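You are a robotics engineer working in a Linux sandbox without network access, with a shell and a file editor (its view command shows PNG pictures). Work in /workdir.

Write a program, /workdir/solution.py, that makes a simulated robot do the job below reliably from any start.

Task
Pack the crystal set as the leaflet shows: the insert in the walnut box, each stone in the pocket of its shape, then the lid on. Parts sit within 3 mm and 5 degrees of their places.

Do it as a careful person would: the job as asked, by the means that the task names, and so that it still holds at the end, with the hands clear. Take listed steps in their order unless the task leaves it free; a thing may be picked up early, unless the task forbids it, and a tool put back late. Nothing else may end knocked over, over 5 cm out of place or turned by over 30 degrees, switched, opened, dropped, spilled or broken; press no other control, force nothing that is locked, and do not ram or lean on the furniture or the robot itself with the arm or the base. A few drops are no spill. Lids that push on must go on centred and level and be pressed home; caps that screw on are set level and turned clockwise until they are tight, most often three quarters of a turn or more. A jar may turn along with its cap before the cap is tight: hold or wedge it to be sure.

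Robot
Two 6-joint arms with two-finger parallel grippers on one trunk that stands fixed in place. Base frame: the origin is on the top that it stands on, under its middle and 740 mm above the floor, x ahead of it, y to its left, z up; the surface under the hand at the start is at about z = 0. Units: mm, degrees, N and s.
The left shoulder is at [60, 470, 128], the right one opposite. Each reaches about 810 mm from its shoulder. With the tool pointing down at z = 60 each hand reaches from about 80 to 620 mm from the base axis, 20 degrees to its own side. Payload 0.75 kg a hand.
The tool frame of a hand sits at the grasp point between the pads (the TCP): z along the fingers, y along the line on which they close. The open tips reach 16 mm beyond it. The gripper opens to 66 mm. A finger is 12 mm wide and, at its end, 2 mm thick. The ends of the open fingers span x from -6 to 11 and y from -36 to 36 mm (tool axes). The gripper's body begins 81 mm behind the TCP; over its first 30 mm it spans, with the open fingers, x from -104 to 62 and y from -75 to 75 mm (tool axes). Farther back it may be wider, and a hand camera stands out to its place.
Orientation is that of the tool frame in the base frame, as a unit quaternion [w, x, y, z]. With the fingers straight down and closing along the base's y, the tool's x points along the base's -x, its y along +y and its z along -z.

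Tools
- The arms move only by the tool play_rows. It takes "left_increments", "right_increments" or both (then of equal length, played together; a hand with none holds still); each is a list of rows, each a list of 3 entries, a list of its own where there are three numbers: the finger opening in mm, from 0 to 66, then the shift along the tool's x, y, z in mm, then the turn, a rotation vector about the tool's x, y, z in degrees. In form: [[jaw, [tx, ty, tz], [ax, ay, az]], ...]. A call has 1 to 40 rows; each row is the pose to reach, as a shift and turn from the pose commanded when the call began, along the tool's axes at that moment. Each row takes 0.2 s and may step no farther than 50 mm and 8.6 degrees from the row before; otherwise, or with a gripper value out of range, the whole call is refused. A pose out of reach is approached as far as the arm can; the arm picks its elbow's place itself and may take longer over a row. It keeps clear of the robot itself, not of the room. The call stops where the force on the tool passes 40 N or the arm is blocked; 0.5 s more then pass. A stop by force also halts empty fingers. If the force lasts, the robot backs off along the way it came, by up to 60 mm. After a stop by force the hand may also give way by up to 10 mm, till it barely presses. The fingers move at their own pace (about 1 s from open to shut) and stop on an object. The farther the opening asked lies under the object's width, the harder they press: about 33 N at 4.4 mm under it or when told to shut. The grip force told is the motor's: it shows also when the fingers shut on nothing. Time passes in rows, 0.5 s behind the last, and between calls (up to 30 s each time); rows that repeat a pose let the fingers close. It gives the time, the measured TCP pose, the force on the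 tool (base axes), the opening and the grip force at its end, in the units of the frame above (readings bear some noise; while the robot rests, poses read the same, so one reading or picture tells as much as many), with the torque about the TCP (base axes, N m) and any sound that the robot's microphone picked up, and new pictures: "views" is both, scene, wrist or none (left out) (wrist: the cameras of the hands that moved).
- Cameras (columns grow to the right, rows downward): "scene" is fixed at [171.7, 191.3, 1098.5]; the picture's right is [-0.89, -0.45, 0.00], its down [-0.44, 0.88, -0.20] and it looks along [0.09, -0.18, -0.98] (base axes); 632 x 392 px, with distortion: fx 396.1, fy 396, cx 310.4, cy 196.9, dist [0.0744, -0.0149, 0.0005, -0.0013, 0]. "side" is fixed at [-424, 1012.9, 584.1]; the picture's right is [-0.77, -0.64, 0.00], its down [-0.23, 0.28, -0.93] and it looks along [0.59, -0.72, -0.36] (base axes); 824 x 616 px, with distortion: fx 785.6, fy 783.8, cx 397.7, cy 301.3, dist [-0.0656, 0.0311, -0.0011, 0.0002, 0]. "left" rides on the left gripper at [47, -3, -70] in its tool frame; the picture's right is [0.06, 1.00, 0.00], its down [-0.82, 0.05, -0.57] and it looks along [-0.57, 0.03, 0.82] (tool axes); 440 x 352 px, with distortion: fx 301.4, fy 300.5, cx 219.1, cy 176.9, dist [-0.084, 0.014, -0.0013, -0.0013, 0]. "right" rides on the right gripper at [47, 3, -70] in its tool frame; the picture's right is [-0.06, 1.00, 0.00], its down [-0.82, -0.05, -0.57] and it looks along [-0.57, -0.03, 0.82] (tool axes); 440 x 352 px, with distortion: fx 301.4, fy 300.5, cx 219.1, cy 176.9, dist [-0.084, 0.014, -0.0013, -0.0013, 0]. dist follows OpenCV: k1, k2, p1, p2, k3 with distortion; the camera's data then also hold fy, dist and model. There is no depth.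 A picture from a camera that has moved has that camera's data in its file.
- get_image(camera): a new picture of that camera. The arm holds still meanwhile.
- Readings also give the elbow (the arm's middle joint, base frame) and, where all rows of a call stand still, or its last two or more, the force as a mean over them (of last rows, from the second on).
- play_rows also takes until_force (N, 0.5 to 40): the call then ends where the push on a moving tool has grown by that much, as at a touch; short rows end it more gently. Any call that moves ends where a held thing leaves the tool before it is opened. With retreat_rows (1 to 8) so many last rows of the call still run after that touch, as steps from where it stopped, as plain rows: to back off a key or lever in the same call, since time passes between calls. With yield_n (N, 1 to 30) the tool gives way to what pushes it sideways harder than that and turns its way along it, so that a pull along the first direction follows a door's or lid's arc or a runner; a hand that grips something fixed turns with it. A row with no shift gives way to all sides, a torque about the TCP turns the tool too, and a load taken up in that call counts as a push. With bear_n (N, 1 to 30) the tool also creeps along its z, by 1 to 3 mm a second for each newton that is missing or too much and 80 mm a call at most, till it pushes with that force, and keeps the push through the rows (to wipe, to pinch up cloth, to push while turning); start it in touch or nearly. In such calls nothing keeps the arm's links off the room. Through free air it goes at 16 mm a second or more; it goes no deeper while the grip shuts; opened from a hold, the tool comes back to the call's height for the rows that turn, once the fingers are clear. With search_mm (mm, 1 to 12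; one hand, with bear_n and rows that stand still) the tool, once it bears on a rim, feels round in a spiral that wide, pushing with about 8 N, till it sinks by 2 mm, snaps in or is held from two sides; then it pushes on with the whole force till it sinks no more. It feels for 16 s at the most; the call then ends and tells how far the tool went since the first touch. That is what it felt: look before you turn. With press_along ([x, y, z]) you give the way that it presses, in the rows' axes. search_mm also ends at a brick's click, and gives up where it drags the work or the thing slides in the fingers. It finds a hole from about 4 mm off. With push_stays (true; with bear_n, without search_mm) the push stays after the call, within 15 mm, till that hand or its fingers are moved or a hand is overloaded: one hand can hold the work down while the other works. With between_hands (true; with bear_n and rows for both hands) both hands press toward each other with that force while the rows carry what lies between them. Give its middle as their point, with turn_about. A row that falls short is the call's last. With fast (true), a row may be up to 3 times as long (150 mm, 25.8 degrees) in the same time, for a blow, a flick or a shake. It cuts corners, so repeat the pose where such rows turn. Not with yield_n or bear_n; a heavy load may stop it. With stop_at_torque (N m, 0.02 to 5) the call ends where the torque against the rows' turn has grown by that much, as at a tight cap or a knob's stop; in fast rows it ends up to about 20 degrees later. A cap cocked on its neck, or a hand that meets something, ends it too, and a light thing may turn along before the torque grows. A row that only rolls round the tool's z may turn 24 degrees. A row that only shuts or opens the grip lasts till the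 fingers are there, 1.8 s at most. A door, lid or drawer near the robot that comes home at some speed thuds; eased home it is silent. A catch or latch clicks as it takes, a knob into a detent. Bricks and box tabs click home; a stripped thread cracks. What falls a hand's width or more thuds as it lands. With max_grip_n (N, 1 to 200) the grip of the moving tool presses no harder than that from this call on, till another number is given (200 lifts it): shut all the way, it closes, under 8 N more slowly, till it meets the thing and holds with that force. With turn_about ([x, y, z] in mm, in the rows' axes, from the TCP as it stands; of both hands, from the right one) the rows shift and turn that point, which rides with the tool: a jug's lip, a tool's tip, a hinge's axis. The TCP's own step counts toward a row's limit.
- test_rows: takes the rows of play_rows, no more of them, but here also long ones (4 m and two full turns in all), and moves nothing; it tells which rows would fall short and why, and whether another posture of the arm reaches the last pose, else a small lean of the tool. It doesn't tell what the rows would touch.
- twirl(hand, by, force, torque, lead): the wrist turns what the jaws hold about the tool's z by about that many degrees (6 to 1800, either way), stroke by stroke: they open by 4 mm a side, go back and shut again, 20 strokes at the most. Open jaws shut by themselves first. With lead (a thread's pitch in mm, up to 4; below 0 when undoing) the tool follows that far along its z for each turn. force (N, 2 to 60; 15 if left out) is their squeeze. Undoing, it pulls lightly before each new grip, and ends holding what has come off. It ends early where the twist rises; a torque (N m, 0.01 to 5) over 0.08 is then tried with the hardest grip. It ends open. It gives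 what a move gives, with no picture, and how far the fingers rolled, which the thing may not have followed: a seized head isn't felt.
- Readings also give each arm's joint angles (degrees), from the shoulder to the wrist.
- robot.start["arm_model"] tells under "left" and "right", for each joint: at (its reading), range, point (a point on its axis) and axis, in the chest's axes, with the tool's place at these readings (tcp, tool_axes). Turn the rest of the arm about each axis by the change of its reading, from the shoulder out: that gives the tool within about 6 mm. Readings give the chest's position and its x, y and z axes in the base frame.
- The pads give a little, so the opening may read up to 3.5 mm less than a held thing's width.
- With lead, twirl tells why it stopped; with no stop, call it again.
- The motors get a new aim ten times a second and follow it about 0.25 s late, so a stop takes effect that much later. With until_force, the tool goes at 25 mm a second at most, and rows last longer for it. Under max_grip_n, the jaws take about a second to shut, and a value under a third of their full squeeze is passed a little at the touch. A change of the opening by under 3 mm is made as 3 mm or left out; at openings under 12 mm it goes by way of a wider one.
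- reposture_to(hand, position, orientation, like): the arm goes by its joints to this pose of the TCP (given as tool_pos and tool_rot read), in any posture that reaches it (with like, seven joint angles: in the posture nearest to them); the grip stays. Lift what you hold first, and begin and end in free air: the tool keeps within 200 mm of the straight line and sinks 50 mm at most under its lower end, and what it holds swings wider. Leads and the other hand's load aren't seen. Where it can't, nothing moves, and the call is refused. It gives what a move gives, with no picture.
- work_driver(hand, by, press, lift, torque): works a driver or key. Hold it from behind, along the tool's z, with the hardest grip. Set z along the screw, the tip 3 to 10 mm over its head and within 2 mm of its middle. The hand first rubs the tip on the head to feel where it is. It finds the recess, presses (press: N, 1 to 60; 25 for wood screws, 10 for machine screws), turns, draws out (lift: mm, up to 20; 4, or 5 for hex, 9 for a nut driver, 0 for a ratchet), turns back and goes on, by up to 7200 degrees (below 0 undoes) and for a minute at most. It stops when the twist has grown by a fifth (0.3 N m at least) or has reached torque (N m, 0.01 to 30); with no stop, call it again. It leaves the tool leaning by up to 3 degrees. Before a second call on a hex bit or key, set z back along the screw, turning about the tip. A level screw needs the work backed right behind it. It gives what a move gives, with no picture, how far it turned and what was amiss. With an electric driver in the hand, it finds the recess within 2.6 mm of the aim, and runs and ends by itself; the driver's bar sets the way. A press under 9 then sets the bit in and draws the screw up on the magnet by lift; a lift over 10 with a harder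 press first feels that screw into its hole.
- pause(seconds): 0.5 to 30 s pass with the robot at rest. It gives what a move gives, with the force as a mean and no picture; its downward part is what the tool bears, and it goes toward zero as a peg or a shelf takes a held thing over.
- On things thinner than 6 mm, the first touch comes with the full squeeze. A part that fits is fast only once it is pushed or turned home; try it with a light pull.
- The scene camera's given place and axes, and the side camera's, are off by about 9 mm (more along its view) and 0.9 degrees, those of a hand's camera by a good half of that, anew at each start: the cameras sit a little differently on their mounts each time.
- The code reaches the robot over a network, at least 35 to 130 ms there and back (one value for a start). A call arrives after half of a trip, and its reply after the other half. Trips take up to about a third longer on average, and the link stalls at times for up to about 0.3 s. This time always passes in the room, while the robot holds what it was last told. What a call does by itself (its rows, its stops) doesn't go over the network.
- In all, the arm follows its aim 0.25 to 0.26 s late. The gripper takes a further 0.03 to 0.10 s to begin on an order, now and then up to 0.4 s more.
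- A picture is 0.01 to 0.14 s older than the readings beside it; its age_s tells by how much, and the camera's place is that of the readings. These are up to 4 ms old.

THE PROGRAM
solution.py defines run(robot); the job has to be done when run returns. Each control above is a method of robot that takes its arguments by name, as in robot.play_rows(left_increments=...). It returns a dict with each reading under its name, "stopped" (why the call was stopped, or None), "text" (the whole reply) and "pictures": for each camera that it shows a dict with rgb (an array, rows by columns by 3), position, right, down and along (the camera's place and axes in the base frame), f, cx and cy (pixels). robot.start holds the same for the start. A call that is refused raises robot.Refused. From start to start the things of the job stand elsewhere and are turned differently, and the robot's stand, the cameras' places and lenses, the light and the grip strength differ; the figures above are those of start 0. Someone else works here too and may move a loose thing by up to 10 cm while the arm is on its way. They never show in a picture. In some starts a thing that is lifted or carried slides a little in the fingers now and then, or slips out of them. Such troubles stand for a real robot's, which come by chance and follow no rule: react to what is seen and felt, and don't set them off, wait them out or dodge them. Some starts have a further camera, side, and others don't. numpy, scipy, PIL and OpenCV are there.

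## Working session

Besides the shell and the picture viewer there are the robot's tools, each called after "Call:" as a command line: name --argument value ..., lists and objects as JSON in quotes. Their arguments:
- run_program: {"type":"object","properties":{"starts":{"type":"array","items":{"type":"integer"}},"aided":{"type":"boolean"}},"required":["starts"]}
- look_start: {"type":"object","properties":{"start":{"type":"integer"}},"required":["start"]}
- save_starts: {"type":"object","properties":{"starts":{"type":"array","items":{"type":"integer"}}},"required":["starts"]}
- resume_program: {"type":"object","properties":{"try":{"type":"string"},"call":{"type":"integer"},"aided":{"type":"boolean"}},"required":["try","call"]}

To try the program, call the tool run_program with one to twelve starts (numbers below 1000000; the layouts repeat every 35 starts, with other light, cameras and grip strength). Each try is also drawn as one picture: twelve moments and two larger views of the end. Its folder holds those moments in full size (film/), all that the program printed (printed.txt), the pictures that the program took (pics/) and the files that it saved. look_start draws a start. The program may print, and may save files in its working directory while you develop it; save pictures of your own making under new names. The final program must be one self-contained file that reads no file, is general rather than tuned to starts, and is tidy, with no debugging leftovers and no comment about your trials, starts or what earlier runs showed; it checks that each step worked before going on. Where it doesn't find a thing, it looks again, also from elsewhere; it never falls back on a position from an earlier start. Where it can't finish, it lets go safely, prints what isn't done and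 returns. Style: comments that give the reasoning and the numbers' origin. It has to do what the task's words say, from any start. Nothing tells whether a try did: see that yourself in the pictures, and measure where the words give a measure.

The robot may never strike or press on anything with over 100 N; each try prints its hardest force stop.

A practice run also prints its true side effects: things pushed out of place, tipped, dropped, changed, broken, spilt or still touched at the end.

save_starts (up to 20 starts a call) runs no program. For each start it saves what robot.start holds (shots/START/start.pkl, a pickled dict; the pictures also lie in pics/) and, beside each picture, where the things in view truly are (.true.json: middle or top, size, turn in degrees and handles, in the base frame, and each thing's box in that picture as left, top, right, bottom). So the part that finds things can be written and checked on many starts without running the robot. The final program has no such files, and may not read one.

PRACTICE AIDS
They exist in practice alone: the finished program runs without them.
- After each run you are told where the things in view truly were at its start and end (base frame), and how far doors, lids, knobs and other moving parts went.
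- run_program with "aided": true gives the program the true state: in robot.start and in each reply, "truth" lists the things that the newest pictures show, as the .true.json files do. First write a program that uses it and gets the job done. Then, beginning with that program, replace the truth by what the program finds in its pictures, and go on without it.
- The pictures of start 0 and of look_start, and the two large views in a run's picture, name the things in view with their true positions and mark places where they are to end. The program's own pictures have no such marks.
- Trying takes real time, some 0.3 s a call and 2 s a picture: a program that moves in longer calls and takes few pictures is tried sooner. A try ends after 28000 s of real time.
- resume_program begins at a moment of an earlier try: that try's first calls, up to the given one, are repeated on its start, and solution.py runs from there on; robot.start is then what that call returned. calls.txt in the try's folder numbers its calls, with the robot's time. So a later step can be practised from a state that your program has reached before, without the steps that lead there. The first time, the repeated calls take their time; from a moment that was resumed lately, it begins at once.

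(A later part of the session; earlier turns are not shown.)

View /workdir/runs/007_start17/film.png

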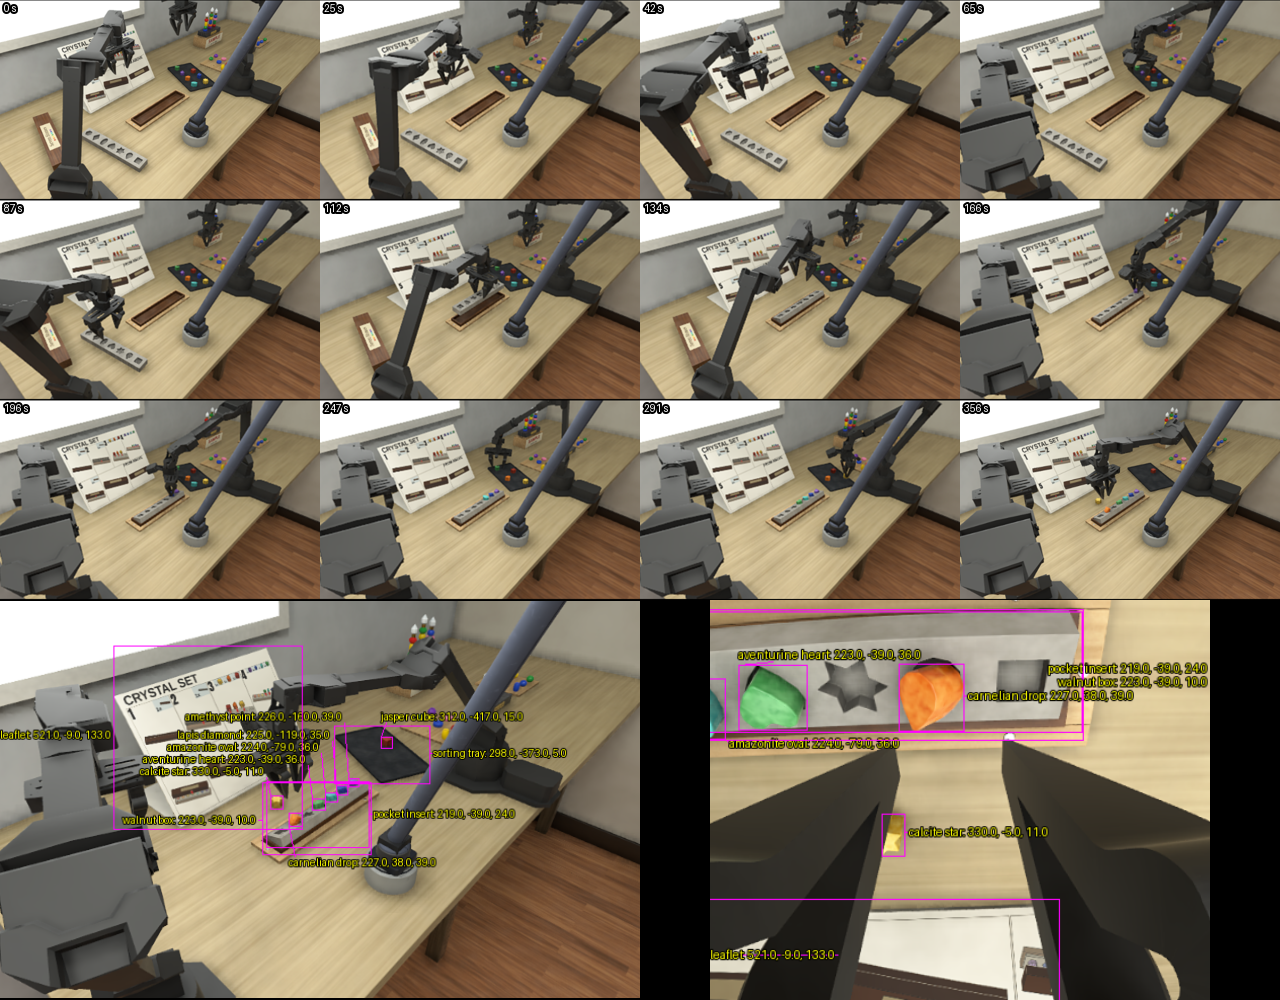

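```bash
cd /workdir && wc -l src/*.py dev.py && cat src/p1_geometry.py src/p2_parts.py
```

```text
  145 src/p1_geometry.py
  133 src/p2_parts.py
  181 src/p3_vision.py
   85 src/p4_belief.py
  157 src/p5_arm.py
  170 src/p6_scene.py
   53 dev.py
  924 total
"""Pack the crystal set: the insert into the box, each stone into its pocket, the lid on.

The pockets and the box leave only about 1 mm of play, while the arms' readings are off by
several millimetres and degrees. So every picture of a hand's camera is matched against edge
models of the parts and of the fingers, and one Kalman filter learns from these matches both
where the parts are and how the arms and cameras are off. Units are mm, degrees and N.
"""
import cv2
import numpy as np
from numpy.linalg import inv, norm, solve

# ---------------------------------------------------------------------------- geometry


def turn(vector):
    """Rotation matrix of a rotation vector in degrees."""
    return cv2.Rodrigues(np.radians(np.asarray(vector, float)))[0]


def turn_vector(rotation):
    """Rotation vector in degrees; the skew part keeps its precision for tiny turns."""
    skew = (rotation - rotation.T)[[2, 0, 1], [1, 2, 0]] / 2
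    cosine = (np.trace(rotation) - 1) / 2
    if cosine < -0.9:
        return np.degrees(cv2.Rodrigues(rotation)[0].ravel())
    return np.degrees(skew / np.sinc(np.arctan2(norm(skew), cosine) / np.pi))


def pose(position=(0, 0, 0), rotation=np.eye(3)):
    matrix = np.eye(4)
    matrix[:3, :3], matrix[:3, 3] = rotation, position
    return matrix


def shift(x=0.0, y=0.0, z=0.0):
    return pose((x, y, z))


def spin(x=0.0, y=0.0, z=0.0):
    return pose(rotation=turn((x, y, z)))


def twist(step):
    """Pose of a shift and a rotation vector, six numbers in all."""
    return pose(step[:3], turn(step[3:]))


def untwist(matrix):
    return np.r_[matrix[:3, 3], turn_vector(matrix[:3, :3])]


def level(x, y, z, yaw):
    """Pose of something that stands upright."""
    return shift(x, y, z) @ spin(z=yaw)


def heading(matrix):
    return np.degrees(np.arctan2(matrix[1, 0] - matrix[0, 1], matrix[0, 0] + matrix[1, 1]))


def tilt(matrix):
    return np.degrees(np.arccos(np.clip(matrix[2, 2], -1, 1)))


def wrap(angle, period=360):
    return (angle + period / 2) % period - period / 2


def apply(matrix, points):
    return np.asarray(points, float) @ matrix[:3, :3].T + matrix[:3, 3]


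def nearest_rotation(matrix):
    left, _, right = np.linalg.svd(matrix)
    return left @ right


def at_height(outline, z):
    return np.c_[outline, np.full(len(outline), float(z))]


def rectangle(length, width):
    return np.array([[-1, -1], [1, -1], [1, 1], [-1, 1]]) * [length / 2, width / 2]


def regular(corners, *radii):
    """Polygon round the origin, with a corner on +x; the radii take turns."""
    angles = np.arange(corners) * 2 * np.pi / corners
    return np.c_[np.cos(angles), np.sin(angles)] * np.resize(radii, corners)[:, None]


def mirrored(half):
    """Whole outline from its x >= 0 half, which is listed from bottom to top."""
    return np.array(half + [(-x, y) for x, y in half[::-1] if x > 0], float)


def widened(outline, margin):
    """Anticlockwise outline with every side moved outward by the margin."""
    sides = np.roll(outline, -1, 0) - outline
    after = sides[:, ::-1] * [1, -1] / norm(sides, axis=1)[:, None]
    before = np.roll(after, 1, 0)
    return outline + margin * (before + after) / (1 + (before * after).sum(1))[:, None]


# ---------------------------------------------------------------------------- the arms

# Link lengths are the distances between the joint axes in robot.start["arm_model"].
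SHOULDER = {"left": np.array([60.0, 470, 128]), "right": np.array([60.0, -470, 128])}
UPPER_ARM, FOREARM, HAND = np.array([59.5, 0, 300]), 300.0, 199.8
FINGERS_DOWN = spin(y=180)


def forward(side, joints):
    """Tool pose for waist, shoulder, elbow, forearm roll, wrist pitch and hand roll."""
    upper = turn((0, 0, joints[0])) @ turn((0, joints[1], 0))
    fore = upper @ turn((0, joints[2], 0))
    hand = fore @ turn((0, 0, joints[3])) @ turn((0, joints[4], 0)) @ turn((0, 0, joints[5]))
    return pose(SHOULDER[side] + upper @ UPPER_ARM + FOREARM * fore[:, 2] + HAND * hand[:, 2], hand)


def inverse(side, tool):
    """Joints (elbow up) for a tool pose; out of reach they are those of the stretched arm."""
    wrist = tool[:3, 3] - HAND * tool[:3, 2] - SHOULDER[side]
    upper, crank = norm(UPPER_ARM), np.arctan2(UPPER_ARM[0], UPPER_ARM[2])
    bend = np.arccos(np.clip((wrist @ wrist - upper ** 2 - FOREARM ** 2) / (2 * upper * FOREARM), -1, 1))
    lean = np.arctan2(norm(wrist[:2]), wrist[2]) - np.arctan2(FOREARM * np.sin(bend), upper + FOREARM * np.cos(bend))
    arm = np.degrees([np.arctan2(wrist[1], wrist[0]), lean - crank, bend + crank])
    rest = (turn((0, 0, arm[0])) @ turn((0, arm[1] + arm[2], 0))).T @ tool[:3, :3]
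    return np.r_[arm, np.degrees([np.arctan2(rest[1, 2], rest[0, 2]), np.arccos(np.clip(rest[2, 2], -1, 1)),
                                  np.arctan2(rest[2, 1], -rest[2, 0])])]


def reachable(side, tool):
    """Inside the joint ranges with a margin, and away from the stretched elbow and wrist."""
    joints = inverse(side, tool)
    return bool(np.all(joints > [-120, -60, 36, -70, 20, -166]) and np.all(joints < [120, 62, 165, 70, 118, 166]))


def camera_mount(side):
    """The hand camera's place in the tool frame, as the robot's description gives it."""
    sign = 1 if side == "left" else -1
    right, along = np.array([0.06 * sign, 0.998, 0]), np.array([-0.574, 0.034 * sign, 0.818])
    return pose((47, -3 * sign, -70), nearest_rotation(np.c_[right, np.cross(along, right), along]))


# ---------------------------------------------------------------------------- the parts
# Sizes were measured on the set by fitting these outlines to many pictures. A part's frame has
# its origin in the middle of its underside, x along its length and z up.

BOX_SIZE, BOX_INSIDE, BOX_FLOOR = (296.0, 58.0, 20.0), (286.4, 48.4), 4.0
CRADLE_SIZE, CRADLE_INSIDE = (334.6, 88.6, 8.9), (299.6, 61.6)
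INSERT_SIZE, POCKET_PITCH, POCKET_DEPTH, POCKET_PLAY = (284.5, 46.6, 22.0), 40.0, 8.0, 1.0
LID_SIZE, LABEL_SIZE, LABEL_DOTS = (296.0, 58.0, 34.0), (150.5, 36.3), (31.6, -9.5)
TRAY_FLOOR = 4.0
TABLE_COLOUR = np.array([190.0, 172.0, 130.0])      # the pictures are balanced to this

# In the leaflet's order, which is also that of the pockets along the insert's x. Each entry:
# pocket outline, height of the straight sides, whole height, colour of the top, the angle after
# which the shape repeats, and the lines (in the stone's frame) on which flat pads hold it still.
STONES = {
    "cube": (rectangle(23.07, 23.07), 21, 21, (205, 100, 82), 90, (0, 90)),
    "drop": (mirrored([(0, -14.15), (7.08, -11.89), (11.44, -6.32), (11.58, 0.07), (7.98, 7.43), (1.7, 15.96)]),
             21, 21, (238, 152, 85), 360, (0,)),
    "star": (regular(12, 17.39, 10.5), 21, 21, (245, 222, 110), 60, (0, 60, 120)),
    "heart": (mirrored([(0, -15.36), (7.73, -8.76), (13.46, -1.48), (15.09, 5.13), (12.21, 11.32), (6.4, 13.09), (0, 9.3)]),
              21, 21, (135, 208, 140), 360, (0,)),
    "oval": (mirrored([(2.48, -17.11), (6.78, -13.56), (9.57, -7.49), (10.58, 0), (9.57, 7.49), (6.78, 13.56), (2.48, 17.11)]),
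             21, 21, (140, 228, 215), 180, (0,)),
    "diamond": (regular(4, 13.27, 18.76), 21, 21, (95, 120, 210), 180, (35.3, 144.7)),
    "amethyst": (regular(6, 13.68), 15.7, 28, (148, 105, 192), 60, (30, 90, 150)),
}

# A sample of a model's edge: its point, the edge's direction, the normal of the upright face
# that it bounds, and the mix of red, green and blue that rises along that normal, once for when
# the face is turned to the camera and once for when it is turned away.
EDGE = np.dtype([(name, float, 3) for name in ("at", "along", "normal", "facing", "averted")])
LIGHTER, DARKER, HIDDEN = np.full(3, 1 / 3), np.full(3, -1 / 3), np.zeros(3)


def rim(outline, z, facing, averted, step, hollow=False):
    """Edge samples round an anticlockwise outline; corners are left out, being blurred."""
    samples = []
    for start, end in zip(outline, np.roll(outline, -1, 0)):
        length = norm(end - start)
        along = (end - start) / length
        normal = np.array([along[1], -along[0]]) * (-1 if hollow else 1)
        count = max(1, round((length - 1.4) / step))
        for distance in 0.7 + (np.arange(count) + 0.5) * (length - 1.4) / count:
            samples.append(((*(start + distance * along), z), (*along, 0), (*normal, 0), facing, averted))
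    return np.array(samples, EDGE)


def prism(outline, height):
    return np.vstack([at_height(outline, 0), at_height(outline, height)])


class Part:
    """A rigid thing: its shape, its edges and the estimate of its pose."""

    def __init__(self, name, outline, height, edges):
        self.name, self.outline, self.height, self.edges = name, outline, height, edges
        self.top = height
        self.corners = prism(outline, height)
        self.belief = self.index = self.base = self.holder = None

    def join(self, belief):
        self.belief, self.index = belief, belief.add(np.zeros(6))
        return self

    def put(self, base, spread, holder=None):
        """Starts a new estimate: in the base frame, or in the tool frame of the holding arm."""
        self.base, self.holder = base, holder
        self.belief.reset(self.index, spread)

    def local(self, state=None):
        return self.base @ twist((self.belief.mean if state is None else state)[self.index])

    def pose(self, state=None):
        return self.holder.tool(state) @ self.local(state) if self.holder else self.local(state)


def make_box():
    outline, cradle_top = rectangle(*BOX_SIZE[:2]), CRADLE_SIZE[2]
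    return Part("box", outline, BOX_SIZE[2], np.concatenate([
        rim(outline, BOX_SIZE[2], DARKER, LIGHTER, 4), rim(rectangle(*BOX_INSIDE), BOX_SIZE[2], DARKER, DARKER, 4, hollow=True),
        rim(rectangle(*CRADLE_INSIDE), cradle_top, LIGHTER, HIDDEN, 4), rim(rectangle(*CRADLE_SIZE[:2]), cradle_top, DARKER, DARKER, 4)]))


def pocket_place(number):
    """Pose, in the insert's frame, of a stone that sits in its pocket."""
    return shift(POCKET_PITCH * (number - (len(STONES) - 1) / 2), 0, INSERT_SIZE[2] - POCKET_DEPTH)


def make_insert():
    """Blue less some red lifts the grey insert above table, cradle and walnut alike."""
    outline, top = rectangle(*INSERT_SIZE[:2]), INSERT_SIZE[2]
    pockets = [rim(entry[0] + pocket_place(number)[:2, 3], top, DARKER, DARKER, 2, hollow=True)
               for number, entry in enumerate(STONES.values())]
    return Part("insert", outline, top, np.concatenate([rim(outline, top, DARKER, (0.5, 0, -1.5), 3)] + pockets))


def make_lid():
    outline, top = rectangle(*LID_SIZE[:2]), LID_SIZE[2]
    return Part("lid", outline, top, np.concatenate([
        rim(outline, top, DARKER, LIGHTER, 4), rim(outline, 0, LIGHTER, HIDDEN, 4), rim(rectangle(*LABEL_SIZE), top, DARKER, DARKER, 2)]))


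def make_stone(name):
    """A stone's top is lighter than its sides, and its own hue sets it off from all else."""
    pocket, shoulder, height, colour, period, grips = STONES[name]
    outline = widened(pocket, -POCKET_PLAY)
    hue = colour - np.mean(colour)
    hue /= norm(hue)
    stone = Part(name, outline, height, np.concatenate([rim(outline, shoulder, DARKER, -hue, 1), rim(outline, 0, -hue, HIDDEN, 1.5)]))
    stone.top, stone.corners = shoulder, np.vstack([prism(outline, shoulder), [0, 0, height]])
    stone.hue, stone.period, stone.grips = hue, period, grips
    stone.number = list(STONES).index(name)
    return stone


# Corners of a finger's silhouette in the tool frame (y counted from its pad), triangulated from
# pictures at several openings: back of the finger, the tip's three corners, the inner edge's root.
FINGER = np.array([(13.9, 13.9, -12), (8.2, 1.7, 16.1), (8.2, 0, 16.1), (-1.7, -0.1, 16.1), (-22.3, 5.7, -40)])
FINGER_TIP, FINGER_MIDDLE = 16.1, 2.5


def finger_edges(opening):
    samples = []
    for sign in (1, -1):
        corners = (FINGER + [0, opening / 2, 0]) * [1, sign, 1]
        for first, shares in ((0, np.linspace(0, 0.95, 20)), (2, np.linspace(0.15, 0.85, 10)), (3, np.linspace(0.04, 1, 30))):
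            side = corners[first + 1] - corners[first]
            outward = np.cross(corners[first] - [47, 0, -70], side) * sign
            samples += [(corners[first] + share * side, side / norm(side), outward / norm(outward), LIGHTER, LIGHTER)
                        for share in shares]
    return np.array(samples, EDGE)
```

```bash
cd /workdir && cat src/p3_vision.py src/p4_belief.py
```

```text
# ---------------------------------------------------------------------------- pictures


class View:
    """A hand camera's picture, with the joints and the opening at which it was taken."""

    def __init__(self, picture, arm):
        self.arm, self.joints, self.opening = arm, arm.joints, arm.opening
        self.raw = cv2.GaussianBlur(picture["rgb"].astype(np.float32), (0, 0), 0.6)
        self.size = np.array(self.raw.shape[1::-1])
        self.focal = np.array([picture["f"], picture.get("fy", picture["f"])])
        self.centre = np.array([picture["cx"], picture["cy"]])
        self.lens = picture.get("dist", np.zeros(5))
        self.camera = None
        self.free = np.ones(self.raw.shape[:2], np.uint8)

    @property
    def rgb(self):
        return self.raw * self.arm.balance.astype(np.float32)

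    def pixels(self, points):
        """Projects points in the camera's frame, with OpenCV's lens model."""
        x, y = np.moveaxis(np.clip(points[..., :2] / np.maximum(points[..., 2:], 1), -1.6, 1.6), -1, 0)
        k1, k2, p1, p2, k3 = self.lens
        r2 = x * x + y * y
        radial = 1 + r2 * (k1 + r2 * (k2 + r2 * k3))
        return self.centre + self.focal * np.stack([x * radial + 2 * p1 * x * y + p2 * (r2 + 2 * x * x),
                                                    y * radial + p1 * (r2 + 2 * y * y) + 2 * p2 * x * y], -1)

    def cover(self, free, points, margin=3):
        """Clears in a mask the convex silhouette of points given in the camera's frame."""
        points = points[points[:, 2] > 10]
        if len(points) > 2:
            hull = cv2.convexHull(self.pixels(points).round().astype(np.int32))
            cv2.fillConvexPoly(free, hull, 0)
            cv2.polylines(free, [hull], True, 0, 2 * margin + 1)

    def hide_fingers(self, mount):
        """Each finger is a wedge on a wide root that fills the picture's lower corner."""
        wedge = np.vstack([FINGER[:4], np.linspace(FINGER[3], (-27.8, 7.2, -55), 6)])
        root = np.array([(15, 13, -12), (15, 45, -12), (15, 80, -12), (-22, 80, -50), (-22, 8, -50)])
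        for sign in (1, -1):
            for piece in (wedge, root):
                self.cover(self.free, apply(inv(mount), (piece + [0, self.opening / 2, 0]) * [1, sign, 1]))

    def sample(self, image, pixels, method=cv2.INTER_LINEAR):
        pixels = pixels.astype(np.float32)
        return cv2.remap(image, pixels[..., 0], pixels[..., 1], method, borderMode=cv2.BORDER_CONSTANT)

    def is_free(self, free, pixels):
        inside = np.all((pixels > 2) & (pixels < self.size - 3), -1)
        spot = np.clip(pixels.round().astype(int), 0, self.size - 1)
        return inside & (free[spot[..., 1], spot[..., 0]] > 0)

    def coverage(self, place, part):
        """How well the picture shows a part at this place: the share in view, over its distance."""
        points = apply(inv(self.camera) @ place, part.edges["at"])
        return (self.is_free(self.free, self.pixels(points)) & (points[:, 2] > 20)).mean() ** 3 / norm(points.mean(0))


class EdgeSearch:
    """Looks across each visible sample of a model for the picture's edge of the right contrast."""

    def __init__(self, view, image, free, edges, placed, reach):
        sight = inv(placed)[:3, 3] - edges["at"]
        facing = (sight * edges["normal"]).sum(1) / norm(sight, axis=1)
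        contrast = np.where(facing[:, None] > 0, edges["facing"], edges["averted"])
        # A face seen at a grazing angle is too thin to tell its two edges apart.
        opposed = (edges["facing"] * edges["averted"]).sum(1) < -0.01
        grazing = (facing > -0.15 * opposed) & (facing < 0.08) & (edges["facing"] != edges["averted"]).any(1)
        points = apply(placed, edges["at"])
        seen = contrast.any(1) & ~grazing & (points[:, 2] > 20) & view.is_free(free, view.pixels(points))
        edges, contrast, points = edges[seen], contrast[seen], points[seen]
        self.edges, self.count = edges, len(edges)
        self.slopes, self.offsets, self.weights = np.zeros((0, 6)), np.zeros(0), np.zeros(0)
        if not self.count:
            return
        self.pixels = view.pixels(points)
        flow = np.stack([view.pixels(points + 0.01 * axis) - self.pixels for axis in placed[:3, :3].T], -1) / 0.01
        tangent = np.einsum("nij,nj->ni", flow, edges["along"])
        tangent /= norm(tangent, axis=1)[:, None] + 1e-9
        across = tangent[:, ::-1] * [-1, 1]
        across *= np.sign(np.einsum("ni,nij,nj->n", across, flow, edges["normal"]))[:, None]
        pull = np.einsum("ni,nij->nj", across, flow)
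        self.across, self.slopes = across, np.c_[pull, np.radians(np.cross(edges["at"], pull))]

        steps = np.arange(-reach - 1, reach + 1.1, 0.5)
        line = self.pixels[:, None] + steps[:, None] * across[:, None]
        profile = sum(view.sample(image, line + side * tangent[:, None], cv2.INTER_CUBIC) for side in (-0.7, 0, 0.7)) / 3
        rise = np.einsum("nsc,nc->ns", profile[:, 2:] - profile[:, :-2], contrast)
        before, middle, after = rise[:, :-2], rise[:, 1:-1], rise[:, 2:]
        peaks = (middle >= before) & (middle > after) & view.is_free(free, line[:, 2:-2])
        best = (np.where(peaks, middle, 0) * np.exp(-0.5 * (steps[2:-2] / reach) ** 2)).argmax(1)
        pick = np.arange(self.count), best
        bulge = np.minimum(before[pick] - 2 * middle[pick] + after[pick], -1e-6)
        self.offsets = steps[2:-2][best] + np.clip(0.25 * (before[pick] - after[pick]) / bulge, -0.5, 0.5)
        # The cameras' grain gives rises of about 2 levels a pixel; from 10 on an edge is sharp.
        self.weights = np.where(peaks[pick], np.clip((middle[pick] - 2) / 8, 0, 1), 0)

    def matched(self, step):
        """Which samples have an edge within a pixel of where this step puts them."""
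        return (self.weights > 0) & (abs(self.offsets - self.slopes @ step) < 1)


class Plan:
    """Pictures merged into a map of one horizontal plane, in the axes of a given frame."""

    def __init__(self, views, frame, half_size, cell):
        self.frame, self.cell = frame, cell
        self.xs, self.ys = (np.arange(-half, half + cell / 2, cell) for half in half_size)
        grid = np.stack([*np.meshgrid(self.xs, self.ys), np.zeros((len(self.ys), len(self.xs)))], -1)
        total, weight = 0, 0
        for view in views:
            points = apply(inv(view.camera) @ frame, grid)
            pixels = view.pixels(points)
            # The nearest picture counts most, as it is the sharpest.
            share = (view.is_free(view.free, pixels) & (points[..., 2] > 20)) * (300 / norm(points, axis=-1)) ** 6
            total, weight = total + view.sample(view.rgb, pixels) * share[..., None], weight + share
        self.seen = weight > 0
        self.rgb = (total / np.maximum(weight, 1e-12)[..., None]).astype(np.float32)

    def matches(self, likeness, regions, yaws, count=1, apart=60):
        """Best places of a pattern, as (score, pose), the best first.

        likeness runs from 0 to 1. A region is (outline, hole or None, weight); the score sums
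        weight times its mean likeness, taken from -1 to 1, with 0 where nothing was seen.
        """
        evidence = ((2 * likeness - 1) * self.seen).astype(np.float32)
        radius = int(max(norm(outline, axis=1).max() for outline, _, _ in regions) / self.cell) + 2
        best, best_yaw = np.full(evidence.shape, -np.inf, np.float32), np.zeros(evidence.shape)
        for yaw in yaws:
            kernel = 0
            for outline, hole, weight in regions:
                mask = np.zeros((2 * radius + 1,) * 2, np.uint8)
                for polygon, value in ((outline, 255), (hole, 0)):
                    if polygon is not None:
                        corners = (polygon @ turn((0, 0, yaw))[:2, :2].T / self.cell + radius) * 16
                        cv2.fillPoly(mask, [corners.round().astype(np.int32)], value, cv2.LINE_AA, 4)
                kernel = kernel + mask * np.float32(weight / mask.sum())
            score = cv2.filter2D(evidence, -1, kernel, borderType=cv2.BORDER_CONSTANT)
            best_yaw[score > best] = yaw
            best = np.maximum(best, score)
        found = []
        for _ in range(count):
            row, column = np.unravel_index(best.argmax(), best.shape)
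            found.append((best[row, column], self.frame @ level(self.xs[column], self.ys[row], 0, best_yaw[row, column])))
            cv2.circle(best, (int(column), int(row)), int(apart / self.cell), -9, -1)
        return found


def ramp(value, low, high):
    return np.clip((value - low) / (high - low), 0, 1)


def walnut_likeness(rgb):
    """Walnut is dark and redder than green; the table is light, tray and robot are grey."""
    red, green, _ = np.moveaxis(rgb + 1, -1, 0)
    return ramp(green / TABLE_COLOUR[1], 0.8, 0.66) * ramp(red / green, 1.06, 1.16)


def grey_likeness(rgb):
    """The insert has no tint, unlike the table, and is far lighter than tray and robot."""
    red, green, blue = np.moveaxis(rgb + 1, -1, 0)
    return ramp(blue / red, 0.76, 0.86) * ramp(blue / red, 1.3, 1.15) * ramp(green / TABLE_COLOUR[1], 0.36, 0.5)


def hue_likeness(rgb, stone):
    """Red, orange and yellow lie only 25 degrees apart; the other hues have more room."""
    chroma = rgb - rgb.mean(-1, keepdims=True)
    error = np.degrees(np.arccos(np.clip(chroma @ stone.hue / (norm(chroma, axis=-1) + 1e-6), -1, 1)))
    leeway = 20 if stone.hue[0] > 0.4 else 30
    return ramp(error, leeway, 0.6 * leeway)


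def stone_likeness(plan, stone):
    """The stone's hue, and clearly more of it than in the 70 mm of ground round about."""
    strength = plan.rgb @ stone.hue
    ground = cv2.medianBlur(np.clip(np.where(plan.seen, strength, 40), 0, 255).astype(np.uint8), int(35 / plan.cell) * 2 + 1)
    return hue_likeness(plan.rgb, stone) * ramp(strength - ground, 12, 28)


# ---------------------------------------------------------------------------- the estimate


class Belief:
    """One extended Kalman filter over the arms' errors and the parts' poses."""

    def __init__(self):
        self.mean, self.cov = np.zeros(0), np.zeros((0, 0))

    def add(self, spread):
        """Appends unknowns that are zero give or take the spread; returns their indices."""
        index = len(self.mean) + np.arange(len(spread))
        self.mean, self.cov = np.pad(self.mean, (0, len(spread))), np.pad(self.cov, (0, len(spread)))
        self.reset(index, spread)
        return index

    def reset(self, index, spread):
        self.mean[index], self.cov[index, :], self.cov[:, index] = 0, 0, 0
        self.loosen(index, spread)

    def loosen(self, index, spread):
        self.cov[index, index] += np.square(spread)

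    def fade(self, index, spread, keep):
        """Lets an error of the given spread keep only a share of its value, and renews the rest."""
        self.mean[index] *= keep
        self.cov[index, :] *= keep
        self.cov[:, index] *= keep
        self.loosen(index, np.array(spread) * np.sqrt(1 - keep ** 2))

    def match(self, view, image, free, edges, predict, index, reaches, guess=None):
        """Fits a model to a picture without changing the belief yet.

        predict gives the model's pose in the camera's frame for a state, and index lists the
        unknowns that it depends on. The search starts at the guessed pose, if there is one,
        and narrows over reaches, in pixels.
        """
        # What blur and the model's own errors leave unknown however many samples agree.
        floor = np.diag(np.square([0.08, 0.08, 0.15, 0.05, 0.05, 0.03]))
        state = self.mean.copy()
        slack = np.zeros(6) if guess is None else untwist(inv(predict(state)) @ guess)
        for reach in reaches:
            placed = predict(state)
            back, slopes = inv(placed), np.zeros((6, len(state)))
            for unknown in index:
                nudged = state.copy()
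                nudged[unknown] += 0.01
                slopes[:, unknown] = untwist(back @ predict(nudged)) / 0.01
            search = EdgeSearch(view, image, free, edges, placed @ twist(slack), reach)
            link = self.cov @ slopes.T
            spread = slopes @ link + floor
            expected, step = slopes @ (self.mean - state) - slack, np.zeros(6)
            for tolerance in np.maximum(reach * 0.6 ** np.arange(6), 0.5):
                misses = (search.offsets - search.slopes @ step) / tolerance
                # A sample is good to 0.6 px; those that miss by more than the tolerance drop out.
                weights = search.weights / (1 + misses ** 2) ** 2 / 0.6 ** 2
                knowledge = search.slopes.T @ (weights[:, None] * search.slopes)
                gain = inv(np.eye(6) + knowledge @ spread)
                pull = gain @ (search.slopes.T @ (weights * search.offsets) - knowledge @ expected)
                step = expected + spread @ pull
            state, slack = self.mean + link @ pull, floor @ pull
        shrink = link @ gain @ knowledge @ link.T
        return Match(search, search.matched(step), predict(state) @ twist(slack), state, self.cov - (shrink + shrink.T) / 2, pull, spread)

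    def accept(self, match):
        self.mean, self.cov = match.mean, match.cov


class Match:
    """A fit, and the measures by which it is judged."""

    def __init__(self, search, matched, placed, mean, cov, pull, spread):
        self.search, self.matched, self.placed, self.mean, self.cov = search, matched, placed, mean, cov
        self.count = int(matched.sum())
        self.share = self.count / max(search.count, 1)
        self.surprise = np.sqrt(pull @ spread @ pull)       # how many sigmas it moves the belief
        # The share of agreement in the worst direction: a long part that has slid along its
        # length still matches on most of its outline, but not at its ends.
        agreed, visible = (rows.T @ rows + inv(spread) for rows in (search.slopes[matched], search.slopes))
        self.support = np.linalg.eigvals(solve(visible, agreed)).real.min()

    def merit(self):
        return self.count * (1 + self.support)
```

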